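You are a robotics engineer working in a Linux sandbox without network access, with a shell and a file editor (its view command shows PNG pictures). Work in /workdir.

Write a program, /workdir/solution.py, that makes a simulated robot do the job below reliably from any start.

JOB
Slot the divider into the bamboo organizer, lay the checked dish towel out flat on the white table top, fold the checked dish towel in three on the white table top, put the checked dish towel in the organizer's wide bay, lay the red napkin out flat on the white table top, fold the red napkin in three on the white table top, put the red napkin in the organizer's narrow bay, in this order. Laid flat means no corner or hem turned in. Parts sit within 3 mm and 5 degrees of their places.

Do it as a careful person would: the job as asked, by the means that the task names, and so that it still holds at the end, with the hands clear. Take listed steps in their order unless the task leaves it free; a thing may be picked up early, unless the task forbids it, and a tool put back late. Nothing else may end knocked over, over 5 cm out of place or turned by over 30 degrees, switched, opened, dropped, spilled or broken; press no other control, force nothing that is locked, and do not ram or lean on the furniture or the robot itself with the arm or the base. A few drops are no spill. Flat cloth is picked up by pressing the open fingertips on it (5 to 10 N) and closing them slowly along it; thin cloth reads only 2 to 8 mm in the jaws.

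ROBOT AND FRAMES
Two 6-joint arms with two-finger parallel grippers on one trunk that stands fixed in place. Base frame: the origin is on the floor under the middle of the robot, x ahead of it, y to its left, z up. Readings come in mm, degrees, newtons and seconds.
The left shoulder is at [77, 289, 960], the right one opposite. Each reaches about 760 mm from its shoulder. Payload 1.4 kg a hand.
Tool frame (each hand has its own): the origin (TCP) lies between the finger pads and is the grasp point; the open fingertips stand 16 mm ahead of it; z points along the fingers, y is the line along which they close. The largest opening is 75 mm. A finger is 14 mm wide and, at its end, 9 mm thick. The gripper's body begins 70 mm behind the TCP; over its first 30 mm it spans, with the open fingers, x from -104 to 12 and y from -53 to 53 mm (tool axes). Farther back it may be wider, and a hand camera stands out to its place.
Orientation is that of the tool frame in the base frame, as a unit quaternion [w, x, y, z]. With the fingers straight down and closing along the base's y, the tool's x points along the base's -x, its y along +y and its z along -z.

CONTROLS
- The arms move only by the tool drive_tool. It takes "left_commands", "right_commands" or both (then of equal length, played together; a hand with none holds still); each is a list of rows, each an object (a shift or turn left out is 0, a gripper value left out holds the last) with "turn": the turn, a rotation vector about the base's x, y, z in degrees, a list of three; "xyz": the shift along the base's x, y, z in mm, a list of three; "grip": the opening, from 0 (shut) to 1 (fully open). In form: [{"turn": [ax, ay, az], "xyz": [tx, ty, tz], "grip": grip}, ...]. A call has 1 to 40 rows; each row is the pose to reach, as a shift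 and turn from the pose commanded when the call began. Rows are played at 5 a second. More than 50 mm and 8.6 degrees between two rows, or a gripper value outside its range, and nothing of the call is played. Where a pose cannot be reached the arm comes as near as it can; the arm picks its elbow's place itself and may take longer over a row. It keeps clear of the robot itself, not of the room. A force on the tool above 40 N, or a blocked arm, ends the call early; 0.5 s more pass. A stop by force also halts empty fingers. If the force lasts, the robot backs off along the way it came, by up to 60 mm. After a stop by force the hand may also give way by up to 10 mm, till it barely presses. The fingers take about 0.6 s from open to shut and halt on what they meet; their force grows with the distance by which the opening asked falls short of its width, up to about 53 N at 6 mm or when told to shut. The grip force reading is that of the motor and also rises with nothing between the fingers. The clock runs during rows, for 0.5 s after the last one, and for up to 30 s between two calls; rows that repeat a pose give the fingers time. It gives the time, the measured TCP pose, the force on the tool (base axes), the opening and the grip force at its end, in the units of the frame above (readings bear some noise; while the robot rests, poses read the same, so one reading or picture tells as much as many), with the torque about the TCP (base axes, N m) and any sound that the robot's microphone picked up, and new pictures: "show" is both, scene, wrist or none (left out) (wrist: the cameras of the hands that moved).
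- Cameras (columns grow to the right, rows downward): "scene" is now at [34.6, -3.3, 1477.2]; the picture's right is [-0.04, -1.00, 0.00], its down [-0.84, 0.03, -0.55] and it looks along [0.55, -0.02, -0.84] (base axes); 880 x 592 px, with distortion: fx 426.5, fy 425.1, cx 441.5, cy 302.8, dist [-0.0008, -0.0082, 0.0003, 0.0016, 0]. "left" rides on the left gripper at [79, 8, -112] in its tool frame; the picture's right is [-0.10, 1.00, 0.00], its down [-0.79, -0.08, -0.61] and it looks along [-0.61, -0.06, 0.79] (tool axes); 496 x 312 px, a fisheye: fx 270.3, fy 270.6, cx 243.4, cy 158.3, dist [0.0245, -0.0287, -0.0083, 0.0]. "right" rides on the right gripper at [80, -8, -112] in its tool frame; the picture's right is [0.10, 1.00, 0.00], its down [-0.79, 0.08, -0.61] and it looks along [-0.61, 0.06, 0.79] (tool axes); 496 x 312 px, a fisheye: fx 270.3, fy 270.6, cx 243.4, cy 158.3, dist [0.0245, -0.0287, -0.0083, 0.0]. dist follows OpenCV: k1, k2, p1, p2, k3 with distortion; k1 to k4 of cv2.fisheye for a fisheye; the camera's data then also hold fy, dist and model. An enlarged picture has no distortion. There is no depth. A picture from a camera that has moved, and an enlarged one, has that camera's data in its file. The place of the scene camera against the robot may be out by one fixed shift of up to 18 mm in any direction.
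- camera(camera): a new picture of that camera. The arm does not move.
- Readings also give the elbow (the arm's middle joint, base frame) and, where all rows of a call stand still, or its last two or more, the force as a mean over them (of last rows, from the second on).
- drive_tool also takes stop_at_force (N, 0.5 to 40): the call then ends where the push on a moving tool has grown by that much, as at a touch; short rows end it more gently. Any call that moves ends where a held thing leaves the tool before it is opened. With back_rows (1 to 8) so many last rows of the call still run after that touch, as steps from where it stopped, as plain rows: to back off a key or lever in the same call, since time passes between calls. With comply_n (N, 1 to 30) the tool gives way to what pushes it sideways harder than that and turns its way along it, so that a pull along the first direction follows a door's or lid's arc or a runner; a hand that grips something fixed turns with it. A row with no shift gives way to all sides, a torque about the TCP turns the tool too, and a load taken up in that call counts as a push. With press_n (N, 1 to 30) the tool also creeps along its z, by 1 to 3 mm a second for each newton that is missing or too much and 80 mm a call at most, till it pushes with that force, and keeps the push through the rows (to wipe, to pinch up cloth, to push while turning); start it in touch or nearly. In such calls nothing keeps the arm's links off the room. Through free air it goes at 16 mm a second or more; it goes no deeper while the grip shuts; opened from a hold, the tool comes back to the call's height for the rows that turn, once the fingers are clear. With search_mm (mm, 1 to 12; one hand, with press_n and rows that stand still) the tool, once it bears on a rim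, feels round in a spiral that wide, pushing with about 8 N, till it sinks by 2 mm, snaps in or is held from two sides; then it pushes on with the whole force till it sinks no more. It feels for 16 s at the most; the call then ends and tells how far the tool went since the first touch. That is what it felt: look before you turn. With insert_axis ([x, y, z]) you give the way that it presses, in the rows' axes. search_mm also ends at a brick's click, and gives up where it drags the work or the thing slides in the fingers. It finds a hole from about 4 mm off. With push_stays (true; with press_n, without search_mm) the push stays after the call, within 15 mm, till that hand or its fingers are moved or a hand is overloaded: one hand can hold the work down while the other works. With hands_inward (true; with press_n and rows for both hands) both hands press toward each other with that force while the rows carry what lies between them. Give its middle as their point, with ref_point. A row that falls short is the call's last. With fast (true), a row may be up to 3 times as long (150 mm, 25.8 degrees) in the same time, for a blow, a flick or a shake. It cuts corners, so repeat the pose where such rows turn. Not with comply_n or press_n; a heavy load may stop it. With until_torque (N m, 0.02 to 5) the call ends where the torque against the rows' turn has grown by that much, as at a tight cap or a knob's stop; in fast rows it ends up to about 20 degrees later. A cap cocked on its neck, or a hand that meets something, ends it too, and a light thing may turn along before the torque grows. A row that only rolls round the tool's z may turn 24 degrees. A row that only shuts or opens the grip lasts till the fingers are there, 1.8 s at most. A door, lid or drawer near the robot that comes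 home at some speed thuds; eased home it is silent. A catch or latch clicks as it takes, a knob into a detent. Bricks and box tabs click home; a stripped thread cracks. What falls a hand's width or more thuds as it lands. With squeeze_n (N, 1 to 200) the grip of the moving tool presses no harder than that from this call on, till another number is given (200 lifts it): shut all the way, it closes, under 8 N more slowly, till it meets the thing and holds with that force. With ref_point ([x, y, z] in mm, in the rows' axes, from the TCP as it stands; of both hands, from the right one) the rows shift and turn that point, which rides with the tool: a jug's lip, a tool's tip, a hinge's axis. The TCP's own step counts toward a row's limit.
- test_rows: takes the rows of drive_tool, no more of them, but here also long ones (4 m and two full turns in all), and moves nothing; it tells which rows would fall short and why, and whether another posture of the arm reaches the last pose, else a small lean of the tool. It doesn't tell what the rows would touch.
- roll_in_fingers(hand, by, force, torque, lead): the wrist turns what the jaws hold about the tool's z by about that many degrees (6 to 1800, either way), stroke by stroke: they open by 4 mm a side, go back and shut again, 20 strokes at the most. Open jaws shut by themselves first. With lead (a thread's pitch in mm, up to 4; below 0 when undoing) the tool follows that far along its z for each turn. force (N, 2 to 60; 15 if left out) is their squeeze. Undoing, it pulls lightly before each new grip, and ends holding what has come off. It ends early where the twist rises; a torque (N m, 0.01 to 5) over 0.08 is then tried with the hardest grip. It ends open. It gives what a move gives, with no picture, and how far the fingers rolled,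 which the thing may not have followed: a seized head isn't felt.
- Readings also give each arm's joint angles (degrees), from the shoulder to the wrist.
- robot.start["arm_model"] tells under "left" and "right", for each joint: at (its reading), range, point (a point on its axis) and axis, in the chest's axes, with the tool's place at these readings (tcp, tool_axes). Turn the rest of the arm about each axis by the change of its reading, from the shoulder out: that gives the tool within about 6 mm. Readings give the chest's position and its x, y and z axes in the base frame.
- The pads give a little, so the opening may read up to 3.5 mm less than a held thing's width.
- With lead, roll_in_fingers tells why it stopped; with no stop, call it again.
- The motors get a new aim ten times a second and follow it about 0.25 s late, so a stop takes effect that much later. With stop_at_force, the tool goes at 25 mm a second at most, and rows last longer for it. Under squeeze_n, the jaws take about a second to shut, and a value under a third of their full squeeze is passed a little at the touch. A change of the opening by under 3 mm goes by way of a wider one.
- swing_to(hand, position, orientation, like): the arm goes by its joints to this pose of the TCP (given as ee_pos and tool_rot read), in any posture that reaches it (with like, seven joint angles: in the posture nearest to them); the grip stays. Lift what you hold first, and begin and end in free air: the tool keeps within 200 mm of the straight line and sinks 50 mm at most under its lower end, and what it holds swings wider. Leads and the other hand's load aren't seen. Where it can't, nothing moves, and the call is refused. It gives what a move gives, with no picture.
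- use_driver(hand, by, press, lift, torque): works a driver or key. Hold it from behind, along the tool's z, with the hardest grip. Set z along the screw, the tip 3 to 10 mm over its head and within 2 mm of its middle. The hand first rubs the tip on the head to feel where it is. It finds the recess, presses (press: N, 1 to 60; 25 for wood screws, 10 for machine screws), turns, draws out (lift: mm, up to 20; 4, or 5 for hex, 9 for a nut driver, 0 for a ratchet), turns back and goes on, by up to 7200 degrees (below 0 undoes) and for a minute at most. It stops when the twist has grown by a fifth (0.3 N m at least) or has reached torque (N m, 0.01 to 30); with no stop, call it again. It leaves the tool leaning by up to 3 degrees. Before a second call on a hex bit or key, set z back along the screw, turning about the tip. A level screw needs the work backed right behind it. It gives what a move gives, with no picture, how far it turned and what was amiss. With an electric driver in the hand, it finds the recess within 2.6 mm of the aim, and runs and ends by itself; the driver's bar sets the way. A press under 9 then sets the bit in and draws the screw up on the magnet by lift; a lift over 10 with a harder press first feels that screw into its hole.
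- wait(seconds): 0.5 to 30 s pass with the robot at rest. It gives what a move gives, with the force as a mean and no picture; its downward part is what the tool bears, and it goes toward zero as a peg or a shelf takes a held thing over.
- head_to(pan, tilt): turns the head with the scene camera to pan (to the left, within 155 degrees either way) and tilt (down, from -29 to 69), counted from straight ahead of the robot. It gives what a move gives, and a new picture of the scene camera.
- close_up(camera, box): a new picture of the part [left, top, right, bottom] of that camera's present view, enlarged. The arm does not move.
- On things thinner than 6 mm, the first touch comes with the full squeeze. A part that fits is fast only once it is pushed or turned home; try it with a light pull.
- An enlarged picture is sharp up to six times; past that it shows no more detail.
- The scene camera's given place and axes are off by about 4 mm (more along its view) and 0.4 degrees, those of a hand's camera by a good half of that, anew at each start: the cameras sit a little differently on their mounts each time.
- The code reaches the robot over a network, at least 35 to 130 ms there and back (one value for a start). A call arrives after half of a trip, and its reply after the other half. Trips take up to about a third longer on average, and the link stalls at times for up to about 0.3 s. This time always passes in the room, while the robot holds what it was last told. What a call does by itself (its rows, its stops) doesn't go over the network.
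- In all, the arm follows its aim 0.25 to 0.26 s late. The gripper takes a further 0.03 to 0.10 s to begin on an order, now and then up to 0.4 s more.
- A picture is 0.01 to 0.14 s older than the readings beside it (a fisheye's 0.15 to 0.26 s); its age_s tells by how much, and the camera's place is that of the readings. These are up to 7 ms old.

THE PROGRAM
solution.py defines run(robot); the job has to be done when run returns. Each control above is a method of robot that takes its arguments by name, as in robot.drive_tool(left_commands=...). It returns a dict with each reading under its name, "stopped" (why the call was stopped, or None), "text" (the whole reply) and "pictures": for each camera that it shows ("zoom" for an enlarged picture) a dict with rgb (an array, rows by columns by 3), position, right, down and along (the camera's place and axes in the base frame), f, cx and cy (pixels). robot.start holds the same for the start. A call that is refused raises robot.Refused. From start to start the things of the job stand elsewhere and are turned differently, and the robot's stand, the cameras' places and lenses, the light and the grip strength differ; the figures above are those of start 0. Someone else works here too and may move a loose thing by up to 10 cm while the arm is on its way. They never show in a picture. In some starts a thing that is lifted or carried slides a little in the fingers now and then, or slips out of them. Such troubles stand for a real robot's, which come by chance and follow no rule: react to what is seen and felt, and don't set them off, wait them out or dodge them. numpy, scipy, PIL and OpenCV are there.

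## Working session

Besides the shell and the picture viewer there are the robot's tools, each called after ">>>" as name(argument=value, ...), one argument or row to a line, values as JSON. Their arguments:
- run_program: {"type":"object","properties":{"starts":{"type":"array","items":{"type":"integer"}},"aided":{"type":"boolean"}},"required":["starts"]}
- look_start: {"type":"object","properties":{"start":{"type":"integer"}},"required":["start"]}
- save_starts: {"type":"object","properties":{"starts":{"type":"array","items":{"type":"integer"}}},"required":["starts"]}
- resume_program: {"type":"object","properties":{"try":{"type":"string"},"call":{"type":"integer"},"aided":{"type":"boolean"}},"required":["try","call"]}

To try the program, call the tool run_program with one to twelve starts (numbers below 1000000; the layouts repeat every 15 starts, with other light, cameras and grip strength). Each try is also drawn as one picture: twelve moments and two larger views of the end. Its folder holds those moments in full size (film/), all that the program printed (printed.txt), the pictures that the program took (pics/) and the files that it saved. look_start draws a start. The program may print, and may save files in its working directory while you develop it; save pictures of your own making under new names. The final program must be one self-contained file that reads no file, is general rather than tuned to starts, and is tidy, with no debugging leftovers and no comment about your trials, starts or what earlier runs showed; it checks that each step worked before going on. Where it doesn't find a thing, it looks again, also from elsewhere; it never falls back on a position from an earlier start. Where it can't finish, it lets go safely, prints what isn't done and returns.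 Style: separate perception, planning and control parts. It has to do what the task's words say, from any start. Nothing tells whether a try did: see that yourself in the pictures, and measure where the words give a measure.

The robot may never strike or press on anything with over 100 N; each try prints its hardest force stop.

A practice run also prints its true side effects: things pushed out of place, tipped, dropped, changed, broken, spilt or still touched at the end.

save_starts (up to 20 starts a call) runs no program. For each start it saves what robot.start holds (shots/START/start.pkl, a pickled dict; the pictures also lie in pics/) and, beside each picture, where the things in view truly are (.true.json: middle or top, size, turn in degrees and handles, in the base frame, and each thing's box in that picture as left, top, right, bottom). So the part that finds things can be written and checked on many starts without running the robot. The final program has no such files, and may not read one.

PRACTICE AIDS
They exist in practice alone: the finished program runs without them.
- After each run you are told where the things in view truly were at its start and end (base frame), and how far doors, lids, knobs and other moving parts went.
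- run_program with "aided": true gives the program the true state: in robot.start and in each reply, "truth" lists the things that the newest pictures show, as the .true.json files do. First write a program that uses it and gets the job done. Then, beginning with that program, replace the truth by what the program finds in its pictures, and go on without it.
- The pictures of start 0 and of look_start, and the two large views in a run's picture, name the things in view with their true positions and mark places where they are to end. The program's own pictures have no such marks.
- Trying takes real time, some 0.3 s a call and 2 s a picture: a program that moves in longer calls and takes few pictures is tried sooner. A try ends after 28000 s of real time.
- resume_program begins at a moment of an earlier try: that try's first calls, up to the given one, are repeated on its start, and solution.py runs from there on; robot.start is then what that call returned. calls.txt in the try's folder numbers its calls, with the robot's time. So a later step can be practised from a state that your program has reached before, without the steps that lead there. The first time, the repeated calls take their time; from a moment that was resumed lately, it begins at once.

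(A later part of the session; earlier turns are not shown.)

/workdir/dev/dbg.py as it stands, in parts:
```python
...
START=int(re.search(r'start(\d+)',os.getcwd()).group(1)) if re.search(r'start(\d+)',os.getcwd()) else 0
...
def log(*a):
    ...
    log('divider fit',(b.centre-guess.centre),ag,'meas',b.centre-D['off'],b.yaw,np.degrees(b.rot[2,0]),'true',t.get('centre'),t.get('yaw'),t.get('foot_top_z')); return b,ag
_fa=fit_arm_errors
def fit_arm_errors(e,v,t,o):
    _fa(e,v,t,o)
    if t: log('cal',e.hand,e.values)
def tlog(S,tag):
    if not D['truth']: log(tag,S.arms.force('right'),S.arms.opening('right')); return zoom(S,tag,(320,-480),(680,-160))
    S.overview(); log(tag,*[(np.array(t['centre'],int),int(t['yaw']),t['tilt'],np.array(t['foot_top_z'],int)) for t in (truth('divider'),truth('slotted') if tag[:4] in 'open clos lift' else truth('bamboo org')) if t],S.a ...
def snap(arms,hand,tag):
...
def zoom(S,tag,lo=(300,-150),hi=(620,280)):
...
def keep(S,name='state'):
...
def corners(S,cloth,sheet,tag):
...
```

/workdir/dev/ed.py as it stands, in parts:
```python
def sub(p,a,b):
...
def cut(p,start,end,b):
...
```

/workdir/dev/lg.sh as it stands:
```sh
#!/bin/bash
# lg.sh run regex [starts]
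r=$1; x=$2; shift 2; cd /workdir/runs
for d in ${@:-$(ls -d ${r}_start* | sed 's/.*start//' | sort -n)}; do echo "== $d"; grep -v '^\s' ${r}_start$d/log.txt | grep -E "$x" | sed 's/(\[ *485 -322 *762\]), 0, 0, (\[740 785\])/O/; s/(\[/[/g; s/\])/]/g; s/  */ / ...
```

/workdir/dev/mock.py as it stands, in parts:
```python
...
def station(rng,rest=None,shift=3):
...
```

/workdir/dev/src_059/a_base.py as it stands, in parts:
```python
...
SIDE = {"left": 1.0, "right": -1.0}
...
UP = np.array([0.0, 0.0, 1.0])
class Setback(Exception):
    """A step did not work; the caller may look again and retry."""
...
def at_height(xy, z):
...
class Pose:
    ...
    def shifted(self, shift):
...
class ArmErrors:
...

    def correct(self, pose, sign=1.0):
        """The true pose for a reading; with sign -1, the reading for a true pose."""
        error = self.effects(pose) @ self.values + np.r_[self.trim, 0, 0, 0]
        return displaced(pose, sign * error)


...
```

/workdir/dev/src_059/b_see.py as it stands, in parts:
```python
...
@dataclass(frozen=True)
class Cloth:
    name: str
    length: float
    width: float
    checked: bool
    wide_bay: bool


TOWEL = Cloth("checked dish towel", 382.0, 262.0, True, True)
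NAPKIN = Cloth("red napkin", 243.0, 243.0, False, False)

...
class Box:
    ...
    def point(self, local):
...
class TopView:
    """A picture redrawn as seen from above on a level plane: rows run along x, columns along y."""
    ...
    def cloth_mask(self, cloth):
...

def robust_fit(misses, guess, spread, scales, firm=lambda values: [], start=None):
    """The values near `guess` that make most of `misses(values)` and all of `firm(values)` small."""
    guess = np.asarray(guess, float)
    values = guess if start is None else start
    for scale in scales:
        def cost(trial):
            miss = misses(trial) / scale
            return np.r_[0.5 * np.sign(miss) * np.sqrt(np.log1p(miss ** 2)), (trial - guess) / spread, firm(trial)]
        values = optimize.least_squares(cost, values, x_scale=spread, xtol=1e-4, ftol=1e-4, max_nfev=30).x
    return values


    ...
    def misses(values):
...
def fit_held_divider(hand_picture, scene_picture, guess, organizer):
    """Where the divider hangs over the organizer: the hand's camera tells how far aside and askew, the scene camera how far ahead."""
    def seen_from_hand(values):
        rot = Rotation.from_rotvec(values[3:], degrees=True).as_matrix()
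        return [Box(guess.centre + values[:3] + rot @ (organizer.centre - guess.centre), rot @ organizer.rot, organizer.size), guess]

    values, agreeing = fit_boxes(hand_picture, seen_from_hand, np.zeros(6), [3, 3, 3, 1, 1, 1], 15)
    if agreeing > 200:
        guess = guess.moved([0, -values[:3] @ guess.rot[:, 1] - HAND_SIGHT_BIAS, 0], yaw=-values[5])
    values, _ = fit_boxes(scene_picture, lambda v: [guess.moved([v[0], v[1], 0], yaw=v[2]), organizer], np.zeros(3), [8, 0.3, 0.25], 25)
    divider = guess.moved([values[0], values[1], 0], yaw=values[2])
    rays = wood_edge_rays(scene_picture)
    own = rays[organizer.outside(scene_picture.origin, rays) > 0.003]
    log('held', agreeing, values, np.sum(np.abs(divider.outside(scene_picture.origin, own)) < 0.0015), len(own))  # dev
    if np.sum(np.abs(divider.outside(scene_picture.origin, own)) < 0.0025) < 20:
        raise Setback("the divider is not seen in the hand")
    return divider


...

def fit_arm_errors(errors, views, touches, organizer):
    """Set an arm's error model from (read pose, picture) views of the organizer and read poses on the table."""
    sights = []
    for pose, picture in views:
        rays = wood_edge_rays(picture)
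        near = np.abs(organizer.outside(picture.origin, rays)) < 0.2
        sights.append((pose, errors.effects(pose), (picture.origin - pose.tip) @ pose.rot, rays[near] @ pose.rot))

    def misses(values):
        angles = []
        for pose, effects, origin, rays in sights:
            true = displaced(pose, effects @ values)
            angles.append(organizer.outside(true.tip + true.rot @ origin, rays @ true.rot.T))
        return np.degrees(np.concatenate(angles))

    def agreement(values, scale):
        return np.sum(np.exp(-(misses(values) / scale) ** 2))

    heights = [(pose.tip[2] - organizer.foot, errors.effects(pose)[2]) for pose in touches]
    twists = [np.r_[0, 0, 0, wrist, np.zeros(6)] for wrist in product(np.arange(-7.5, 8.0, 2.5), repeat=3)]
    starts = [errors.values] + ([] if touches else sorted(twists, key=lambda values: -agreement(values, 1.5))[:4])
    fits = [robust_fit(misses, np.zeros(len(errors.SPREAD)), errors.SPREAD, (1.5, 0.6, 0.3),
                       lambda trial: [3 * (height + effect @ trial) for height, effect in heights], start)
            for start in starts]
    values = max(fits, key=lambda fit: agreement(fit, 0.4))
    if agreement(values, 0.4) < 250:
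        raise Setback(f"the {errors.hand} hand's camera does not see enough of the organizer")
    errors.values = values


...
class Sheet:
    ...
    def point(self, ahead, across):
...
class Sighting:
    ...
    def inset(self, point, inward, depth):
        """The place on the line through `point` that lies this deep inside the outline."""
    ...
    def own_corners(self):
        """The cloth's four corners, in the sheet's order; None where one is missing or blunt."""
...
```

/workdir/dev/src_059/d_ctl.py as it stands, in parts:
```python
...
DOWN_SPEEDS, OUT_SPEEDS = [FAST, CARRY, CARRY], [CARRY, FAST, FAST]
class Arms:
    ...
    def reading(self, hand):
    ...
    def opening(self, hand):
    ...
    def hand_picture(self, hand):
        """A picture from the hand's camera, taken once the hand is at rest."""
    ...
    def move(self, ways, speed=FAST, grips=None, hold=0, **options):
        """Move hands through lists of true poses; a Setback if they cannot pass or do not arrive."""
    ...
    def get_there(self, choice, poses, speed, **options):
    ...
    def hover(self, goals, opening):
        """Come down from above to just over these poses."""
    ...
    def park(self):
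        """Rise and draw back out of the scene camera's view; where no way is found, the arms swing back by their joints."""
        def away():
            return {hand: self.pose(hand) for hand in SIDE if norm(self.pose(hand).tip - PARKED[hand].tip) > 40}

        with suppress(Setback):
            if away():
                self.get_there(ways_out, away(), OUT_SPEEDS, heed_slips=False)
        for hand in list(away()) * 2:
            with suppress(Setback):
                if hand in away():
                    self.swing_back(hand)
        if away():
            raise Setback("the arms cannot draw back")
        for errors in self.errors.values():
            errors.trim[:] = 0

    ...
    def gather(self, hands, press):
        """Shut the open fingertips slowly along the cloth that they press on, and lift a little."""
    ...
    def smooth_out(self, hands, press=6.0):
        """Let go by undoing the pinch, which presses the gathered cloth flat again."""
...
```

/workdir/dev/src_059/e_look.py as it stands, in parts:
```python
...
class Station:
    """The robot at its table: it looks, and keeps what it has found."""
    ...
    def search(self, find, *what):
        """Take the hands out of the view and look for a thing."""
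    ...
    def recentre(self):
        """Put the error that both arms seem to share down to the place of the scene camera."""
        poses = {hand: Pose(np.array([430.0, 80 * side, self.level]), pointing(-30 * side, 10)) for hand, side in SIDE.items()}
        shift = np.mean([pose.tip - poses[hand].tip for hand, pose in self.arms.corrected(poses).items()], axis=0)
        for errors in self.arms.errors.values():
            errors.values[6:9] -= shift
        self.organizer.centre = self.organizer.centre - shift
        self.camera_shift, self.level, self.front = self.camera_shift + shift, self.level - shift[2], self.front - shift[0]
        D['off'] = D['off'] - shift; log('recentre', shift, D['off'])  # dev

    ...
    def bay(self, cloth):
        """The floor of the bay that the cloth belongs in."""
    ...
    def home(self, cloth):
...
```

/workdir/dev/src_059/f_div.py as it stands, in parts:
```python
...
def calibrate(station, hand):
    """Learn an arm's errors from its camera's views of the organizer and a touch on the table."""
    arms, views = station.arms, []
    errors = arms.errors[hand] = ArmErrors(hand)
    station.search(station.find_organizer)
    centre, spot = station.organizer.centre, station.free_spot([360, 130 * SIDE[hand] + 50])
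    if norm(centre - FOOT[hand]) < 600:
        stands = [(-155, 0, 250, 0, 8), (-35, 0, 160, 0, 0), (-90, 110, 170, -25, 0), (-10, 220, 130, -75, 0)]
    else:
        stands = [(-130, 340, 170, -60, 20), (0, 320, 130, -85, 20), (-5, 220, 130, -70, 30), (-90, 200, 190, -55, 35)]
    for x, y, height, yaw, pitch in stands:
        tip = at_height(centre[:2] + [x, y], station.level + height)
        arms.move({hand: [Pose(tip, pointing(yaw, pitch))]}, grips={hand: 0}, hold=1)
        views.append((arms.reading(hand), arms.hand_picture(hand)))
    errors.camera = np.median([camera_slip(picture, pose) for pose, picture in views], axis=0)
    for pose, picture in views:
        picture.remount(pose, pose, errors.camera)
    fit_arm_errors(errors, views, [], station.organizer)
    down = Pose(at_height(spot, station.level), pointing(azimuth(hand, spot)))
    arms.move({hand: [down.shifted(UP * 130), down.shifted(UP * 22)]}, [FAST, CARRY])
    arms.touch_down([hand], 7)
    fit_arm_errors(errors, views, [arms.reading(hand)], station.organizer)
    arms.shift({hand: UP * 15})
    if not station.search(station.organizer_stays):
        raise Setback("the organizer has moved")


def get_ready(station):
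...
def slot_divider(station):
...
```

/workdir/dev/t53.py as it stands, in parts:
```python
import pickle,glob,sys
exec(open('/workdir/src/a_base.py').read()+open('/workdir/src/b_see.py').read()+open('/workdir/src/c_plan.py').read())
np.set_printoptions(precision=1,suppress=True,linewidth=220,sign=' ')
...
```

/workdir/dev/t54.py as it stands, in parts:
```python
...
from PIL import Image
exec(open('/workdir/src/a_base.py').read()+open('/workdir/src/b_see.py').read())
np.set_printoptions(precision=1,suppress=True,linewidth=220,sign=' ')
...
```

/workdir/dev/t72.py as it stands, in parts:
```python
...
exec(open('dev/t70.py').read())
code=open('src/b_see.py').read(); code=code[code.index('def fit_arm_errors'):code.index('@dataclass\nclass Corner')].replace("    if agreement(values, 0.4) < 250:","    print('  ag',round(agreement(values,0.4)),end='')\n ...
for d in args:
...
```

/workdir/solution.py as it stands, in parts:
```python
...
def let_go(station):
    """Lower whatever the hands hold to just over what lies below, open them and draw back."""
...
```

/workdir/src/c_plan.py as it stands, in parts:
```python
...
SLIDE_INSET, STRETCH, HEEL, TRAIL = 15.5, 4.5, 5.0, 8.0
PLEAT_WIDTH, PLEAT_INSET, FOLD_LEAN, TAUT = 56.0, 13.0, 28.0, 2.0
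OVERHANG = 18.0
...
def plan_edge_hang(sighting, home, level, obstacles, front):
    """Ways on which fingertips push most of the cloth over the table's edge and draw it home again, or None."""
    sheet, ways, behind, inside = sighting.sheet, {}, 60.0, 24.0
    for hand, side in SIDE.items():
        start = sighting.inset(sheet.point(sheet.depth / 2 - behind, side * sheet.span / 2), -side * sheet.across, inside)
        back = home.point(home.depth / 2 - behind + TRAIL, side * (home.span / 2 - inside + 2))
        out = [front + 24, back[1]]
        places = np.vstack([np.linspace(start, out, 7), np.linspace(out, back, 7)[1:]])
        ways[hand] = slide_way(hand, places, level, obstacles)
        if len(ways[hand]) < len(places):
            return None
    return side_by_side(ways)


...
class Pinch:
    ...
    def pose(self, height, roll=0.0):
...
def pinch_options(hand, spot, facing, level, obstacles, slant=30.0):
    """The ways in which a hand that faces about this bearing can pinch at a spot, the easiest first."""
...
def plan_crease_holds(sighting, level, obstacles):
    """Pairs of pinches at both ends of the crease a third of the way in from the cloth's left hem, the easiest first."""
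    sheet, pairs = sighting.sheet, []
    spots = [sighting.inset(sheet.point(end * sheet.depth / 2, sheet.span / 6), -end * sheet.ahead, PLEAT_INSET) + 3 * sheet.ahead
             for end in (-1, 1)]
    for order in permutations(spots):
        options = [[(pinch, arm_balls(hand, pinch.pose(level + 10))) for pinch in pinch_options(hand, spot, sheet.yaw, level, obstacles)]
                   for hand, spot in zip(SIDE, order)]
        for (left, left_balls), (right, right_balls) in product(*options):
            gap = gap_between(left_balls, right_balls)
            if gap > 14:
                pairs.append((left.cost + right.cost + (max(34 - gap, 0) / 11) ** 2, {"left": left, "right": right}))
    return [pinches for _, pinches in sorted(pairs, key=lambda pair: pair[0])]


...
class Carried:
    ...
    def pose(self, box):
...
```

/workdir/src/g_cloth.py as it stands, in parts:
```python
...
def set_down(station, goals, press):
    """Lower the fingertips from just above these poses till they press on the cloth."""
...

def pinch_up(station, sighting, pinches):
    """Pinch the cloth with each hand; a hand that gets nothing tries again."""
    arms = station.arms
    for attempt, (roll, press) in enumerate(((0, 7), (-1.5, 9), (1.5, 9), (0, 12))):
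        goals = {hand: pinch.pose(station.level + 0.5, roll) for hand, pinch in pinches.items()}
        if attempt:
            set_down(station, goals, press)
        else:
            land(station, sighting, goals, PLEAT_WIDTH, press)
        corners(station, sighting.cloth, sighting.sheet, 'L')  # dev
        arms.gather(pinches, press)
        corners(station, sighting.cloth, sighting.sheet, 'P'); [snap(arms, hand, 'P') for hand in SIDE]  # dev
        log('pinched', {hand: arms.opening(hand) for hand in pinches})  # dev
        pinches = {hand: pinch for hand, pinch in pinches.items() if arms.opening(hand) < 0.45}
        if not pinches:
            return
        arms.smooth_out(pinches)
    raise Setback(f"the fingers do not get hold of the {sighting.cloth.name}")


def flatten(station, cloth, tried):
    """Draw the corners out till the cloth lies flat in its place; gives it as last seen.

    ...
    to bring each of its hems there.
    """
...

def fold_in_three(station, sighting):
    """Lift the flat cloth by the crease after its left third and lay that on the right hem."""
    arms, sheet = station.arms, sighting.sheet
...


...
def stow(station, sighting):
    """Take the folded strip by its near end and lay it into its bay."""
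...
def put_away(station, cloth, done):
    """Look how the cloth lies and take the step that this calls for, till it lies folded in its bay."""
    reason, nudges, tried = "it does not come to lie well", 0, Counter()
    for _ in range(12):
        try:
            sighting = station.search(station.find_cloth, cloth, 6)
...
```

```bash
cd /workdir; cp -r src dev/src_063; cat > dev/e8.py <<'E'
exec(open('dev/ed.py').read())
sub('b_see.py','''def fit_arm_errors(errors, views, touches, organizer):
    """Set an arm's error model from (read pose, picture) views of the organizer and read poses on the table."""''','''def fit_arm_errors(errors, views, organizer):
    """Set an arm's error model from (read pose, picture) views of the organizer."""''')
cut('b_see.py','    heights = [(pose.tip[2] - organizer.foot','    values = max(fits,','''    level = np.zeros(len(errors.SPREAD))
    twists = [np.r_[0, 0, 0, wrist, np.zeros(6)] for wrist in product(np.arange(-7.5, 8.0, 2.5), repeat=3)]
    fits = [robust_fit(misses, level, errors.SPREAD, (1.5, 0.6, 0.3), start)
            for start in [level] + sorted(twists, key=lambda values: -agreement(values, 1.5))[:4]]
'''.replace('level','ideal'))
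sub('b_see.py','''def robust_fit(misses, guess, spread, scales, firm=lambda values: [], start=None):
    """The values near `guess` that make most of `misses(values)` and all of `firm(values)` small."""''','''def robust_fit(misses, guess, spread, scales, start=None):
    """The values near `guess` that make most of `misses(values)` small."""''')
sub('b_see.py',', (trial - guess) / spread, firm(trial)]',', (trial - guess) / spread]')
sub('b_see.py','np.zeros(6), [3, 3, 3, 1, 1, 1], 15)','np.zeros(6), [3, 3, 6, 1, 1, 1], 15)')
sub('f_div.py','    fit_arm_errors(errors, views, [], station.organizer)\n','    fit_arm_errors(errors, views, station.organizer)\n')
sub('f_div.py','''    fit_arm_errors(errors, views, [arms.reading(hand)], station.organizer)
''','''    sag = arms.pose(hand).tip[2] - station.level
    log('cal', hand, errors.values, sag)  # dev
    if abs(sag) > 20:
        raise Setback(f"the {hand} hand does not meet the table where it is seen")
    errors.shift_arm(-sag * UP)
''')
sub('a_base.py','''    def correct(self, pose, sign=1.0):''','''    def shift_arm(self, shift):
        self.values[6:9] += shift

    def correct(self, pose, sign=1.0):''')
sub('e_look.py','errors.values[6:9] -= shift','errors.shift_arm(-shift)')
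# crease
sub('b_see.py','''    width: float
    checked: bool''','''    width: float
    crease: float
    checked: bool''')
sub('b_see.py','''class Cloth:
''','''class Cloth:
    """`crease` is how far from a short hem the upper crease of the fold runs."""
''')
sub('b_see.py','382.0, 262.0, True','382.0, 262.0, 135.0, True'); sub('b_see.py','243.0, 243.0, False','243.0, 243.0, 81.0, False')
cut('c_plan.py','    sheet, pairs = sighting.sheet, []\n    spots','    for order in permutations(spots)','''    sheet, share, pairs = sighting.sheet, sighting.cloth.crease / sighting.cloth.length, []
    near_right, far_right, far_left, near_left = sighting.own_corners()
    spots = [sighting.inset(left + share * (right - left), inward * sheet.ahead, PLEAT_INSET) + 3 * sheet.ahead
             for left, right, inward in ((near_left, near_right, 1), (far_left, far_right, -1))]
''')
open('src/b_see.py','a').write('''

def flap_width(sighting, picture, spot, level):
    """How far to the left of a pinch at one end of the crease the cloth reaches, as the pinching hand's camera sees it."""
    sheet, cloth = sighting.sheet, sighting.cloth
    view = TopView(picture, spot - [70, 0], spot + [70, cloth.crease + 50], level + 1)
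    ahead, across = np.moveaxis((view.points[..., :2] - spot) @ np.c_[sheet.ahead, sheet.across], 2, 0)
    inward = -ahead * np.sign((spot - sheet.centre) @ sheet.ahead)
    flap = across[view.cloth_mask(cloth) & (np.abs(inward - 10) < 12) & (across < cloth.crease + 15)]
    return np.percentile(flap, 98) if flap.size else 0.0
''')
sub('g_cloth.py','''def flatten(station''','''def pleats_neat(station, sighting):
    """Whether each hand holds one plain pleat: more than that leaves the flap beside it too narrow."""
    arms = station.arms
    flaps = [flap_width(sighting, arms.hand_picture(hand), arms.pose(hand).tip[:2], station.level) for hand in SIDE]
    log('flaps', flaps[1], flaps[0])  # dev
    return all(abs(sighting.cloth.crease - PLEAT_DEPTH - flap) < 12 for flap in flaps) and max(map(arms.opening, SIDE)) < 5


def flatten(station''')
sub('c_plan.py','PLEAT_WIDTH, PLEAT_INSET, FOLD_LEAN, TAUT = 56.0, 13.0, 28.0, 2.0','PLEAT_WIDTH, PLEAT_DEPTH, PLEAT_INSET, FOLD_LEAN, TAUT = 56.0, 23.0, 13.0, 28.0, 2.0')
sub('g_cloth.py','def fold_in_three(station, sighting):','def fold_in_three(station, sighting, choosy):')
sub('g_cloth.py','''    pinch_up(station, sighting, pinches)
''','''    pinch_up(station, sighting, pinches)
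    if not pleats_neat(station, sighting) and choosy:
        arms.smooth_out(SIDE)
        raise Setback(f"the {sighting.cloth.name} bunches up in the fingers")
''')
sub('g_cloth.py','''                fold_in_three(station, sighting)
''','''                folds += 1
                fold_in_three(station, sighting, choosy=folds < 5)
''')
sub('g_cloth.py','reason, nudges, tried = "it does not come to lie well", 0, Counter()','reason, folds, nudges, tried = "it does not come to lie well", 0, 0, Counter()')
sub('g_cloth.py','for _ in range(12):\n        try:','for _ in range(16):\n        try:')
# hang keeps its spacing on the way out; fingers open on leaving
sub('c_plan.py','''        out = [front + 24, back[1]]
''','''        out = [front + 24, home.centre[1] + side * (min(sheet.span, home.span) / 2 - inside + 2)]
''')
sub('d_ctl.py','''self.get_there(ways_out, away(), OUT_SPEEDS, heed_slips=False)''','''self.get_there(ways_out, away(), OUT_SPEEDS, heed_slips=False,
                               grips={hand: max(self.opening(hand), 20) for hand in SIDE})''')
s=open('dev/dbg.py').read(); i=s.index('_fa=fit_arm_errors'); j=s.index('def tlog'); open('dev/dbg.py','w').write(s[:i]+s[j:])
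E
python3 dev/e8.py; cat > dev/y18.py <<'E'
def unfold(S,s):
    A=S.arms; sheet=s.sheet; panel=s.cloth.length/3
    spot=s.inset(sheet.point(0,sheet.span/2),-sheet.across,14)
    P=pinch_options('left',spot,sheet.yaw-90,S.level,S.obstacles)[0]
    A.hover({'left':P.pose(S.level+5)},PLEAT_WIDTH); set_down(S,{'left':P.pose(S.level+5)},6); A.gather(['left'],6)
    log('unfold grip',A.opening('left')); snap(A,'left','G')
    top=P.pose(S.level+60); end=P.pose(S.level+20).shifted(at_height(sheet.across*(2*panel-10),0))
    A.move({'left':[top,end.shifted(UP*30),end]},100,hold=1); snap(A,'left','G')
    A.smooth_out(['left'])
def fold(S,cloth):
    for i in range(4):
        s=flatten(S,cloth,Counter())
        try:
            fold_in_three(S,s,i<3); return S.search(S.find_cloth,cloth,6)
        except Setback: let_go(S)
@guarded
def run(robot):
    S=Station(robot); get_ready(S); slot_divider(S)
    for cloth in (TOWEL,NAPKIN):
        s=fold(S,cloth); keep(S,'fold'+cloth.name[0])
        if START//15%2==(cloth is NAPKIN):
            unfold(S,s); s=fold(S,cloth)
        stow(S,s); s=S.search(S.find_cloth,cloth,9); zoom(S,'done',(320,-480),(680,-160)); corners(S,cloth,S.bay(cloth),'B')
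    print('Done')
E
dev/mk.sh dbg.py y18.py; python3 -m pyflakes solution.py; python3 -c "
print([(s,s%15,s//15%2) for s in (4020,4081,4084,4086,4088,4089,4090,4095,4099,4101,4103,4104)])"
```

```text
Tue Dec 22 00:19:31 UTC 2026
[(4020, 0, 0), (4081, 1, 0), (4084, 4, 0), (4086, 6, 0), (4088, 8, 0), (4089, 9, 0), (4090, 10, 0), (4095, 0, 1), (4099, 4, 1), (4101, 6, 1), (4103, 8, 1), (4104, 9, 1)]
python3.13: No module named pyflakes
```

>>> run_program(
  starts=[4020,4081,4084,4086,4088,4089,4090,4095,4099,4101,4103,4104],
  aided=true,
)

```text
start 4020: the program ran to its end; ended at 563 s after 388 calls; force stops 0; side effects: none; picture: runs/064_start4020/film.png
truly, at the start (base frame, mm): bamboo divider middle [633.0, 25.0, 772.0], turned -69.0 degrees; checked dish towel middle [470.0, 50.0, 759.0]; white table top top [635.0, -22.0, 740.0], turned 90.0 degrees; organizer's wide bay top [485.0, -260.0, 744.0], turned 0.0 degrees; red napkin middle [466.0, 354.0, 762.0]; organizer's narrow bay top [485.0, -406.0, 744.0], turned 0.0 degrees; bamboo organizer middle [485.0, -322.0, 762.0], turned 0.0 degrees; slotted rest middle [633.0, 25.0, 751.0], turned -69.0 degrees
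truly, at the end (base frame, mm): bamboo divider middle [484.0, -345.0, 771.0], turned 180.0 degrees; checked dish towel middle [492.0, -253.0, 747.0]; white table top top [635.0, -22.0, 740.0], turned 90.0 degrees; organizer's wide bay top [485.0, -260.0, 744.0], turned 0.0 degrees; red napkin middle [495.0, -404.0, 747.0]; organizer's narrow bay top [485.0, -406.0, 744.0], turned 0.0 degrees; bamboo organizer middle [485.0, -322.0, 762.0], turned 0.0 degrees
Done

start 4081: the program ran to its end; ended at 697 s after 449 calls; force stops 0; side effects: check towel is still touched; picture: runs/064_start4081/film.png
truly, at the start (base frame, mm): bamboo divider middle [677.0, 41.0, 772.0], turned -92.0 degrees; checked dish towel middle [470.0, 50.0, 759.0]; white table top top [635.0, -22.0, 740.0], turned 90.0 degrees; organizer's wide bay top [485.0, -260.0, 744.0], turned 0.0 degrees; red napkin middle [466.0, 354.0, 762.0]; organizer's narrow bay top [485.0, -406.0, 744.0], turned 0.0 degrees; bamboo organizer middle [485.0, -322.0, 762.0], turned 0.0 degrees
truly, at the end (base frame, mm): bamboo divider middle [484.0, -345.0, 771.0], turned 180.0 degrees; checked dish towel middle [424.0, 25.0, 743.0]; white table top top [635.0, -22.0, 740.0], turned 90.0 degrees; red napkin middle [457.0, 359.0, 759.0]; slotted rest middle [656.0, 40.0, 751.0], turned -94.0 degrees; bamboo organizer middle [484.0, -322.0, 762.0], turned 0.0 degrees
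EXC

start 4084: the program ran to its end; ended at 348 s after 243 calls; force stops 0; side effects: check towel is still touched; picture: runs/064_start4084/film.png
truly, at the start (base frame, mm): bamboo divider middle [625.0, 5.0, 772.0], turned -87.0 degrees; checked dish towel middle [470.0, 50.0, 759.0]; white table top top [635.0, -22.0, 740.0], turned 90.0 degrees; organizer's wide bay top [485.0, -260.0, 744.0], turned 0.0 degrees; red napkin middle [466.0, 354.0, 762.0]; organizer's narrow bay top [485.0, -406.0, 744.0], turned 0.0 degrees; bamboo organizer middle [485.0, -322.0, 762.0], turned 0.0 degrees; slotted rest middle [625.0, 5.0, 751.0], turned -87.0 degrees
truly, at the end (base frame, mm): bamboo divider middle [484.0, -345.0, 771.0], turned -180.0 degrees; checked dish towel middle [416.0, 12.0, 746.0]; white table top top [635.0, -22.0, 740.0], turned 90.0 degrees; organizer's wide bay top [484.0, -260.0, 744.0], turned 0.0 degrees; red napkin middle [457.0, 356.0, 760.0]; organizer's narrow bay top [484.0, -406.0, 744.0], turned 0.0 degrees; slotted rest middle [609.0, 3.0, 751.0], turned -86.0 degrees; bamboo organizer middle [484.0, -322.0, 762.0], turned 0.0 degrees
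EXC

start 4086: the program ran to its end; ended at 699 s after 456 calls; force stops 0; side effects: none; picture: runs/064_start4086/film.png
truly, at the start (base frame, mm): bamboo divider middle [610.0, 18.0, 772.0], turned -91.0 degrees; checked dish towel middle [470.0, 49.0, 759.0]; white table top top [635.0, -22.0, 740.0], turned 90.0 degrees; organizer's wide bay top [485.0, -261.0, 744.0], turned 0.0 degrees; red napkin middle [466.0, 353.0, 762.0]; organizer's narrow bay top [485.0, -407.0, 744.0], turned 0.0 degrees; bamboo organizer middle [485.0, -322.0, 762.0], turned 0.0 degrees; slotted rest middle [610.0, 18.0, 751.0], turned -91.0 degrees
truly, at the end (base frame, mm): bamboo divider middle [484.0, -345.0, 771.0], turned -180.0 degrees; checked dish towel middle [397.0, 141.0, 742.0]; white table top top [635.0, -22.0, 740.0], turned 90.0 degrees; organizer's wide bay top [484.0, -261.0, 744.0], turned 0.0 degrees; red napkin middle [487.0, 340.0, 757.0]; bamboo organizer middle [484.0, -322.0, 762.0], turned 0.0 degrees; slotted rest middle [607.0, 15.0, 751.0], turned -92.0 degrees
EXC

start 4088: the program ran to its end; ended at 648 s after 453 calls; force stops 0; side effects: none; picture: runs/064_start4088/film.png
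truly, at the start (base frame, mm): bamboo divider middle [615.0, 18.0, 772.0], turned -88.0 degrees; checked dish towel middle [470.0, 50.0, 759.0]; white table top top [635.0, -22.0, 740.0], turned 90.0 degrees; organizer's wide bay top [485.0, -260.0, 744.0], turned 0.0 degrees; red napkin middle [466.0, 354.0, 762.0]; organizer's narrow bay top [485.0, -406.0, 744.0], turned 0.0 degrees; bamboo organizer middle [485.0, -322.0, 762.0], turned 0.0 degrees; slotted rest middle [615.0, 18.0, 751.0], turned -88.0 degrees
truly, at the end (base frame, mm): bamboo divider middle [484.0, -345.0, 771.0], turned -180.0 degrees; checked dish towel middle [486.0, -250.0, 747.0]; white table top top [635.0, -22.0, 740.0], turned 90.0 degrees; organizer's wide bay top [484.0, -260.0, 744.0], turned 0.0 degrees; red napkin middle [494.0, -404.0, 746.0]; organizer's narrow bay top [484.0, -406.0, 744.0], turned 0.0 degrees; bamboo organizer middle [484.0, -322.0, 762.0], turned 0.0 degrees
Done

start 4089: the program ran to its end; ended at 745 s after 491 calls; force stops 0; side effects: none; picture: runs/064_start4089/film.png
truly, at the start (base frame, mm): bamboo divider middle [628.0, 69.0, 772.0], turned -102.0 degrees; checked dish towel middle [470.0, 50.0, 759.0]; white table top top [635.0, -22.0, 740.0], turned 90.0 degrees; organizer's wide bay top [485.0, -260.0, 744.0], turned 0.0 degrees; red napkin middle [466.0, 354.0, 762.0]; organizer's narrow bay top [485.0, -406.0, 744.0], turned 0.0 degrees; bamboo organizer middle [485.0, -322.0, 762.0], turned 0.0 degrees; slotted rest middle [628.0, 69.0, 751.0], turned -102.0 degrees
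truly, at the end (base frame, mm): bamboo divider middle [484.0, -345.0, 771.0], turned -180.0 degrees; checked dish towel middle [399.0, 139.0, 742.0]; white table top top [635.0, -22.0, 740.0], turned 90.0 degrees; organizer's wide bay top [485.0, -260.0, 744.0], turned 0.0 degrees; red napkin middle [386.0, 345.0, 754.0]; slotted rest middle [619.0, 71.0, 751.0], turned -101.0 degrees; bamboo organizer middle [485.0, -322.0, 762.0], turned 0.0 degrees
EXC

start 4090: the program ran to its end; ended at 669 s after 436 calls; force stops 0; side effects: none; picture: runs/064_start4090/film.png
truly, at the start (base frame, mm): bamboo divider middle [620.0, 13.0, 772.0], turned -94.0 degrees; checked dish towel middle [470.0, 49.0, 759.0]; white table top top [635.0, -22.0, 740.0], turned 90.0 degrees; organizer's wide bay top [485.0, -261.0, 744.0], turned 0.0 degrees; red napkin middle [466.0, 353.0, 762.0]; organizer's narrow bay top [485.0, -407.0, 744.0], turned 0.0 degrees; bamboo organizer middle [485.0, -322.0, 762.0], turned 0.0 degrees; slotted rest middle [620.0, 13.0, 751.0], turned -94.0 degrees
truly, at the end (base frame, mm): bamboo divider middle [484.0, -345.0, 771.0], turned -180.0 degrees; checked dish towel middle [480.0, -11.0, 742.0]; white table top top [635.0, -22.0, 740.0], turned 90.0 degrees; organizer's wide bay top [484.0, -261.0, 744.0], turned 0.0 degrees; red napkin middle [380.0, 345.0, 753.0]; slotted rest middle [613.0, 12.0, 751.0], turned -94.0 degrees; bamboo organizer middle [484.0, -322.0, 762.0], turned 0.0 degrees
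EXC

start 4095: the program ran to its end; ended at 631 s after 427 calls; force stops 0; side effects: none; picture: runs/064_start4095/film.png
truly, at the start (base frame, mm): bamboo divider middle [633.0, 25.0, 772.0], turned -69.0 degrees; checked dish towel middle [470.0, 49.0, 759.0]; white table top top [635.0, -22.0, 740.0], turned 90.0 degrees; organizer's wide bay top [485.0, -261.0, 744.0], turned 0.0 degrees; red napkin middle [466.0, 353.0, 762.0]; organizer's narrow bay top [485.0, -407.0, 744.0], turned 0.0 degrees; bamboo organizer middle [485.0, -322.0, 762.0], turned 0.0 degrees; slotted rest middle [633.0, 25.0, 751.0], turned -69.0 degrees
truly, at the end (base frame, mm): bamboo divider middle [484.0, -345.0, 771.0], turned 180.0 degrees; checked dish towel middle [484.0, -256.0, 748.0]; white table top top [635.0, -22.0, 740.0], turned 90.0 degrees; organizer's wide bay top [484.0, -261.0, 744.0], turned 0.0 degrees; red napkin middle [499.0, -401.0, 748.0]; organizer's narrow bay top [484.0, -407.0, 744.0], turned 0.0 degrees; bamboo organizer middle [484.0, -322.0, 762.0], turned 0.0 degrees
Done

start 4099: the program ran to its end; ended at 617 s after 439 calls; force stops 0; side effects: none; picture: runs/064_start4099/film.png
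truly, at the start (base frame, mm): bamboo divider middle [625.0, 5.0, 772.0], turned -87.0 degrees; checked dish towel middle [470.0, 49.0, 759.0]; white table top top [635.0, -22.0, 740.0], turned 90.0 degrees; organizer's wide bay top [485.0, -261.0, 744.0], turned 0.0 degrees; red napkin middle [466.0, 353.0, 762.0]; organizer's narrow bay top [485.0, -407.0, 744.0], turned 0.0 degrees; bamboo organizer middle [485.0, -322.0, 762.0], turned 0.0 degrees; slotted rest middle [625.0, 5.0, 751.0], turned -87.0 degrees
truly, at the end (base frame, mm): bamboo divider middle [486.0, -345.0, 771.0], turned 180.0 degrees; checked dish towel middle [488.0, -252.0, 747.0]; white table top top [635.0, -22.0, 740.0], turned 90.0 degrees; organizer's wide bay top [485.0, -260.0, 744.0], turned 0.0 degrees; red napkin middle [495.0, -401.0, 748.0]; organizer's narrow bay top [485.0, -406.0, 744.0], turned 0.0 degrees; bamboo organizer middle [485.0, -322.0, 762.0], turned 0.0 degrees
Done

start 4101: the program ran to its end; ended at 575 s after 408 calls; force stops 0; side effects: none; picture: runs/064_start4101/film.png
truly, at the start (base frame, mm): bamboo divider middle [610.0, 18.0, 772.0], turned -91.0 degrees; checked dish towel middle [470.0, 49.0, 759.0]; white table top top [635.0, -22.0, 740.0], turned 90.0 degrees; organizer's wide bay top [485.0, -261.0, 744.0], turned 0.0 degrees; red napkin middle [466.0, 353.0, 762.0]; organizer's narrow bay top [485.0, -407.0, 744.0], turned 0.0 degrees; bamboo organizer middle [485.0, -322.0, 762.0], turned 0.0 degrees; slotted rest middle [610.0, 18.0, 751.0], turned -91.0 degrees
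truly, at the end (base frame, mm): bamboo divider middle [484.0, -345.0, 771.0], turned -180.0 degrees; checked dish towel middle [485.0, -254.0, 747.0]; white table top top [635.0, -22.0, 740.0], turned 90.0 degrees; organizer's wide bay top [485.0, -261.0, 744.0], turned 0.0 degrees; red napkin middle [493.0, -403.0, 747.0]; organizer's narrow bay top [484.0, -407.0, 744.0], turned 0.0 degrees; bamboo organizer middle [485.0, -322.0, 762.0], turned 0.0 degrees
Done

start 4103: the program ran to its end; ended at 625 s after 436 calls; force stops 0; side effects: red napkin is still touched; picture: runs/064_start4103/film.png
truly, at the start (base frame, mm): bamboo divider middle [615.0, 18.0, 772.0], turned -88.0 degrees; checked dish towel middle [470.0, 49.0, 759.0]; white table top top [635.0, -22.0, 740.0], turned 90.0 degrees; organizer's wide bay top [485.0, -261.0, 744.0], turned 0.0 degrees; red napkin middle [466.0, 353.0, 762.0]; organizer's narrow bay top [485.0, -407.0, 744.0], turned 0.0 degrees; slotted rest middle [615.0, 18.0, 751.0], turned -88.0 degrees; bamboo organizer middle [485.0, -322.0, 762.0], turned 0.0 degrees
truly, at the end (base frame, mm): bamboo divider middle [484.0, -345.0, 771.0], turned -180.0 degrees; checked dish towel middle [485.0, -255.0, 747.0]; white table top top [635.0, -22.0, 740.0], turned 90.0 degrees; organizer's wide bay top [484.0, -261.0, 744.0], turned 0.0 degrees; red napkin middle [462.0, 63.0, 741.0]; organizer's narrow bay top [484.0, -407.0, 744.0], turned 0.0 degrees; slotted rest middle [604.0, 16.0, 751.0], turned -89.0 degrees; bamboo organizer middle [484.0, -322.0, 762.0], turned 0.0 degrees
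EXC

start 4104: the program ran to its end; ended at 653 s after 455 calls; force stops 0; side effects: none; picture: runs/064_start4104/film.png
truly, at the start (base frame, mm): bamboo divider middle [628.0, 69.0, 772.0], turned -102.0 degrees; checked dish towel middle [470.0, 49.0, 759.0]; white table top top [635.0, -22.0, 740.0], turned 90.0 degrees; organizer's wide bay top [485.0, -261.0, 744.0], turned 0.0 degrees; red napkin middle [466.0, 353.0, 762.0]; organizer's narrow bay top [485.0, -407.0, 744.0], turned 0.0 degrees; bamboo organizer middle [485.0, -322.0, 762.0], turned 0.0 degrees; slotted rest middle [628.0, 69.0, 751.0], turned -102.0 degrees
truly, at the end (base frame, mm): bamboo divider middle [484.0, -345.0, 771.0], turned -180.0 degrees; checked dish towel middle [485.0, -254.0, 747.0]; white table top top [635.0, -22.0, 740.0], turned 90.0 degrees; organizer's wide bay top [484.0, -261.0, 744.0], turned 0.0 degrees; red napkin middle [481.0, -405.0, 746.0]; organizer's narrow bay top [484.0, -407.0, 744.0], turned 0.0 degrees; bamboo organizer middle [484.0, -322.0, 762.0], turned 0.0 degrees
Done
```

```bash
cd /workdir; python3 dev/cs.py 064 cr; W=130 dev/lg.sh 064 'flaps|SETBACK|unfold|Error|cal '
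```

```text
4020 x314 -15/20   0/32 gath L 25 21 R 24 18 asym   0   2 op 3.4 2.5 roll -0.0  0.0 tq  0.22  0.00 | U z 30  2 hem -160 -169 | E  -145 -185 | R  -172 w 128 126 top 25
4020 x316 -13/20   2/32 gath L 24 20 R 23 22 asym   0  -1 op 2.8 2.6 roll  0.2 -0.1 tq  0.18  0.09 | U z 32  2 hem -161 -168 | E  -155 -154 | R  -176 w 134 129 top 12 | B w 130 131 l-275-263 top 18
4081 x332  -1/26  -1/26 gath L 19 22 R 26 19 asym  -4   2 op 2.6 2.8 roll -0.0  0.0 tq  0.10 -0.08 | U z 23  5 hem -157 -163 | E  -156 -166 | R  -168 w 135 131 top 16
4084 x318   0/14   0/20 gath L 19 26 R 25 38 asym  -3  -6 op 2.4 2.4 roll  0.3  0.3 tq  0.16 -0.15 | U z105  2 hem -156 -140 | E  -157 -171 | R  -177 w 130 142 top 28
4084 x325  -1/20  -1/32 gath L 20 24 R 24 41 asym  -2  -8 op 2.6 2.6 roll  0.5 -0.2 tq  0.05  0.12 | U z 25  3 hem -156 -142 | E  -157 -168 | R  -176 w 122  98 top 35
4086 x318  -1/20  -1/32 gath L 21 19 R 23 16 asym  -1   2 op 2.7 2.3 roll  0.1 -0.1 tq  0.06  0.15 | U z101  2 hem -160 -174 | E  -155 -191 | R  -173 w 133 129 top 24
4088 x323   0/20   0/32 gath L 19 23 R 24 23 asym  -2   0 op 2.8 3.1 roll  0.6 -0.0 tq  0.17  0.05 | U z  5131 hem -152 -167 | E  -147 -182 | R  -166 w 133 131 top 17
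4088 x321  -1/20  -1/32 gath L 17 25 R 23 20 asym  -3   2 op 2.9 2.6 roll  0.1 -0.2 tq  0.27 -0.03 | U z 44  3 hem -152 -171 | E  -153 -190 | R  -171 w 135 133 top  7 | B w 134 134 l-268-267 top 17
4089 x311   1/14   1/20 gath L 18 26 R 28 17 asym  -5   4 op 2.8 2.1 roll  0.1  0.4 tq  0.07 -0.14 | U z100  2 hem -161 -168 | E  -158 -190 | R  -171 w 133 126 top 20
4090 x321   0/20   0/20 gath L 20 22 R 26 14 asym  -3   4 op 2.9 2.6 roll -0.1 -0.0 tq  0.15 -0.02 | U z 26  4 hem -162 -168 | E  -157 -179 | R  -170 w 133 122 top 20
4095 x315 -15/20   0/32 gath L 29 22 R 32 15 asym  -2   4 op 3.0 2.8 roll  0.3 -0.4 tq  0.10  0.22 | U z111132 hem -156 -172 | E  -164 -159 | R  -205 w 149 130 top 19 | B w 128 125 l-279-262 top 28
4099 x323   0/20   0/26 gath L 21 22 R 25 15 asym  -2   4 op 2.5 2.4 roll  0.4  0.2 tq  0.06 -0.09 | U z 83 59 hem -159 -164 | E  -160 -157 | R  -175 w 134 133 top 13 | B w 134 133 l-268-267 top 20
4101 x316  15/20 -15/26 gath L 31 -2 R -2  0 asym  16  -1 op 2.5 3.1 roll -0.2  0.2 tq  0.12  0.02 | U z 85  3 hem -156 -167 | E  -158 -175 | R  -175 w 133 127 top 21 | B w 134 131 l-268-266 top 18
4103 x315  15/20   0/14 gath L 22 25 R 27 16 asym  -2   4 op 2.7 2.7 roll  0.5 -0.1 tq  0.14 -0.17 | U z  1  7 hem -166 -168 | E  -168 -183 | R  -178 w 132 128 top 21 | B w 134 131 l-268-265 top 21
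4104 x316  15/20   0/14 gath L 24 24 R 24 18 asym   0   3 op 2.8 3.0 roll  1.2  0.3 tq -0.23 -0.06 | U z 28  5 hem -156 -169 | E  -157 -180 | R  -174 w 132 122 top 20 | B w 133 131 l-269-268 top 18
4020 x339  -1/32  -1/20 gath L 29 22 R 19 20 asym   5   1 op 2.0 1.8 roll  0.7 -0.2 tq  0.11  0.02 | U z 11 52 hem  -98  -98 | E  -104 -104 | R  -106 w  81  80 top  4 | B w  81  80 l-249-248 top 16
4088 x338   0/32   0/20 gath L 23 21 R 22 21 asym   0   0 op 2.4 2.6 roll  0.9  0.0 tq  0.06 -0.04 | U z 13 52 hem  -90  -97 | E  -101 -103 | R  -104 w  82  81 top  5 | B w  82  82 l-250-247 top 16
4095 x337  -2/32  -2/20 gath L 23 26 R 21 20 asym   1   3 op 2.1 2.3 roll  0.4  0.1 tq  0.08  0.05 | U z 13 51 hem  -98 -108 | E  -101 -114 | R  -106 w  83  81 top  6
4095 x329   0/26   0/14 gath L 29 24 R 17 20 asym   6   2 op 2.1 2.5 roll  0.1 -0.1 tq  0.20  0.07 | U z 12 14 hem  -97 -104 | E   -85 -124 | R  -102 w  81  82 top 20 | B w  82  77 l-248-245 top 26
4099 x355  -2/32  -2/20 gath L 26 27 R 24 16 asym   1   6 op 2.4 2.1 roll  0.4  0.2 tq  0.01 -0.16 | U z 14 51 hem  -99 -100 | E  -101 -113 | R  -106 w  81  80 top  4
4099 x338   1/26   1/20 gath L 24 25 R 20 18 asym   2   4 op 2.4 2.1 roll  0.3  0.2 tq  0.11 -0.13 | U z 17 13 hem  -94 -104 | E   -94 -103 | R  -111 w  89  76 top 22 | B w  79  76 l-249-249 top 30
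4101 x337   0/32   0/20 gath L 23 25 R 25 18 asym  -1   4 op 2.2 2.3 roll  0.4  0.3 tq  0.03  0.14 | U z 12 52 hem  -88 -104 | E   -98 -112 | R  -100 w  82  81 top  4
4101 x327   2/26   2/14 gath L 23 27 R 25 19 asym  -1   4 op 1.9 2.4 roll  0.3 -0.1 tq  0.16  0.19 | U z 15 90 hem  -89 -101 | E   -87  -98 | R  -106 w  85  81 top 21 | B w  79  78 l-250-251 top 33
4103 x340   1/32   1/20 gath L 23 25 R 23 17 asym   0   4 op 1.9 1.9 roll  0.6 -0.5 tq  0.13 -0.08 | U z 14 14 hem  -94 -112 | E   -99 -117 | R  -104 w  82  80 top  5
4104 x336   0/32   0/20 gath L 22 25 R 21 19 asym   0   3 op 2.1 2.1 roll -0.1  0.5 tq  0.14 -0.07 | U z 14 49 hem  -96  -98 | E  -100 -107 | R  -102 w  81  81 top  4
4104 x333   1/26   1/20 gath L 23 24 R 22 22 asym   0   1 op 2.4 2.5 roll  0.3  0.3 tq  0.13  0.01 | U z 13 12 hem  -96  -98 | E  -104 -103 | R  -104 w  81  82 top  5 | B w  82  82 l-246-248 top 14
== 4020
[0 t=0] SETBACK drive_tool was refused: 1.0013333333333332 is not a number from 0 to 1
[3 t=4] SETBACK drive_tool was refused: row 1 steps farther than a row can; nothing moved
[7 t=8] SETBACK drive_tool was refused: row 1 steps farther than a row can; nothing moved
[28 t=34] cal right [ -0. 0. -0. -1.5 -0.4 0.6 -13.3 8. 8.8 -0.2 0.1 -0. ] 9.97
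[51 t=64] cal left [ 0.6 0.1 0. 2.9 -2.3 -5.9 9.8 15.8 -4.3 0.1 0.1 -0.1] -1.36
[159 t=224] flaps 104.31 111.32
[178 t=254] unfold grip 2.0
[222 t=323] flaps 105.84 110.84
[334 t=492] flaps 53.74 55.26
== 4081
[0 t=0] SETBACK drive_tool was refused: 1.0026666666666666 is not a number from 0 to 1
[3 t=3] SETBACK drive_tool was refused: row 1 steps farther than a row can; nothing moved
[7 t=7] SETBACK drive_tool was refused: row 1 steps farther than a row can; nothing moved
[28 t=32] cal right [ 0.3 0. 0. 1.7 0.4 -2.6 9.6 -5.7 1.7 -0.7 0.1 0. ] 3.74
[51 t=60] cal left [-0.2 0.1 -0. -0.8 1.8 -0.6 -4.7 -2.2 3. 0.1 0.1 -0.2] 2.07
[150 t=200] flaps 111.12 107.34
[169 t=228] unfold grip 5.0
[446 t=696] SETBACK the checked dish towel does not lie flat
== 4084
[21 t=26] cal right [ -0.2 0. -0. 1. -1.5 -1.7 19.8 -10.2 5.6 -0.6 0.4 0. ] 0.92
[45 t=55] cal left [ -0.5 0.1 -0. 2. 2.2 5.4 17.7 -17.7 4.4 0. 0. -0.1] -1.11
[152 t=208] flaps 115.19 111.42
[171 t=242] unfold grip 2.7
[215 t=309] flaps 115.85 110.17
[243 t=348] SETBACK the fingers do not get hold of the folded checked dish towel
== 4086
[0 t=0] SETBACK drive_tool was refused: 1.0026666666666666 is not a number from 0 to 1
[4 t=3] SETBACK drive_tool was refused: row 1 steps farther than a row can; nothing moved
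[8 t=8] SETBACK drive_tool was refused: row 1 steps farther than a row can; nothing moved
[29 t=32] cal right [ 0. -0. -0. 3.1 1.1 1.5 10.2 -3.9 7.7 -0.7 0.2 -0. ] 5.57
[52 t=59] cal left [ 0.3 0.1 -0. 3.4 1.7 -1.1 3.3 2.2 1.8 0.1 0.1 -0.2] -1.64
[153 t=203] flaps 113.28 110.33
[172 t=236] unfold grip 2.7
[453 t=699] SETBACK the checked dish towel does not lie flat
== 4088
[21 t=26] cal right [ 0.3 -0.1 -0. -0.1 -0. -2.1 3.5 -0.7 17.2 -0.4 0.2 -0. ] 6.35
[44 t=54] cal left [ -0.2 0.1 -0. -2.8 0.1 2.6 -10.6 1.7 10.8 0.1 -0.1 -0.1] -3.09
[140 t=194] flaps 110.61 111.64
[142 t=197] SETBACK stopped in row 1 (left hand): the arm was blocked (arm near the other arm); the commanded pose is now the meas
[216 t=310] flaps 112.42 110.98
[235 t=344] unfold grip 2.7
[286 t=416] flaps 113.28 111.42
[401 t=581] flaps 60.42 62.28
== 4089
[0 t=0] SETBACK drive_tool was refused: 1.0026666666666666 is not a number from 0 to 1
[3 t=3] SETBACK drive_tool was refused: row 1 steps farther than a row can; nothing moved
[7 t=7] SETBACK drive_tool was refused: row 1 steps farther than a row can; nothing moved
[28 t=32] cal right [-0.3 -0.1 -0. 3.7 0.6 -1.1 10.6 11.9 -5.3 -0.1 0.2 -0.1] 6.25
[51 t=59] cal left [ -0.1 0.1 0. 4.4 1.8 5. 9. 8.6 -11. 0.1 0.1 -0.1] -0.5
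[171 t=230] flaps 107.74 107.45
[190 t=267] unfold grip 4.7
[488 t=745] SETBACK the checked dish towel does not lie flat
== 4090
[21 t=26] cal right [-0.4 -0. -0. -0.1 0.2 -1.5 4. 1.2 4.8 -0.3 0.3 -0. ] 3.72
[45 t=55] cal left [ 0.1 0.1 0. 0.8 -0. 1.5 5.2 1.3 -0.5 0.1 0.1 -0.2] -1.85
[158 t=212] flaps 114.63 109.89
[177 t=246] unfold grip 4.7
[436 t=669] SETBACK the checked dish towel does not lie flat
== 4095
[0 t=0] SETBACK drive_tool was refused: 1.0013333333333332 is not a number from 0 to 1
[3 t=3] SETBACK drive_tool was refused: row 1 steps farther than a row can; nothing moved
[7 t=8] SETBACK drive_tool was refused: row 1 steps farther than a row can; nothing moved
[28 t=34] cal right [-0.3 0. 0. -1.4 -0.2 0.2 3.4 3.9 -1. -0.4 0.3 0. ] 6.18
[52 t=63] cal left [ 0.7 0. 0. 3.2 -2. -6.1 21.7 12.5 -8.1 0.1 0.1 -0.1] 1.18
[149 t=210] flaps 97.88 106.38
[152 t=225] SETBACK the checked dish towel bunches up in the fingers
[186 t=275] flaps 107.24 107.45
[302 t=447] flaps 58.58 56.05
[321 t=482] unfold grip 2.3
[369 t=557] flaps 58.79 56.49
== 4099
[21 t=26] cal right [-0.1 0. 0. 0.7 -1.8 -1.9 6.6 3.9 -6.8 -0.5 0.5 0. ] 3.7
[44 t=53] cal left [ -0.2 0.1 -0. 1.9 1.8 6. 4.7 -3.6 -10.1 0.1 0.1 -0.1] 0.46
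[150 t=198] flaps 95.3 107.38
[153 t=208] SETBACK the checked dish towel bunches up in the fingers
[191 t=263] flaps 111.33 106.08
[323 t=450] flaps 56.6 57.4
[342 t=481] unfold grip 2.2
[388 t=551] flaps 58.55 56.19
== 4101
[21 t=26] cal right [ -0.3 -0. 0. 3.1 1.2 1.5 21.9 -10.8 10.2 -0.7 0.5 -0. ] 3.45
[45 t=55] cal left [ 0.2 0.1 -0. 3.2 2.1 -0.8 11.3 -8.5 5.2 0.1 0. -0.2] -3.38
[175 t=238] flaps 103.69 109.63
[291 t=402] flaps 57.68 55.91
[310 t=428] unfold grip 1.9
[354 t=499] flaps 58.4 55.14
== 4103
[21 t=26] cal right [ 0.1 -0. 0. -0.1 0.2 -2.3 -3. 4.6 3.5 -0.5 0.3 0. ] 6.58
[44 t=54] cal left [ -0. 0.1 -0. -2.8 -0.4 2.8 -16.1 12.9 0.8 0.2 -0. -0.2] 1.58
[183 t=239] flaps 110.92 107.65
[299 t=407] flaps 58.36 56.35
[318 t=437] unfold grip 3.1
[436 t=625] SETBACK stopped in row 3 (left hand): the arm was blocked (arm near the other arm); the commanded pose is now the meas
== 4104
[0 t=0] SETBACK drive_tool was refused: 1.004 is not a number from 0 to 1
[3 t=3] SETBACK drive_tool was refused: row 1 steps farther than a row can; nothing moved
[7 t=8] SETBACK drive_tool was refused: row 1 steps farther than a row can; nothing moved
[28 t=34] cal right [-0.1 0. 0. 3.9 1.2 -0.9 23.1 5.8 3.6 -0.5 0.3 -0. ] 3.24
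[52 t=63] cal left [ 0.2 0.2 -0. 4.3 2.3 4.9 10.6 0.1 -4.3 0. -0.1 0. ] -5.64
[181 t=249] flaps 117.16 111.73
[324 t=468] flaps 58.84 59.02
[343 t=498] unfold grip 2.2
[401 t=586] flaps 60.06 58.8
```

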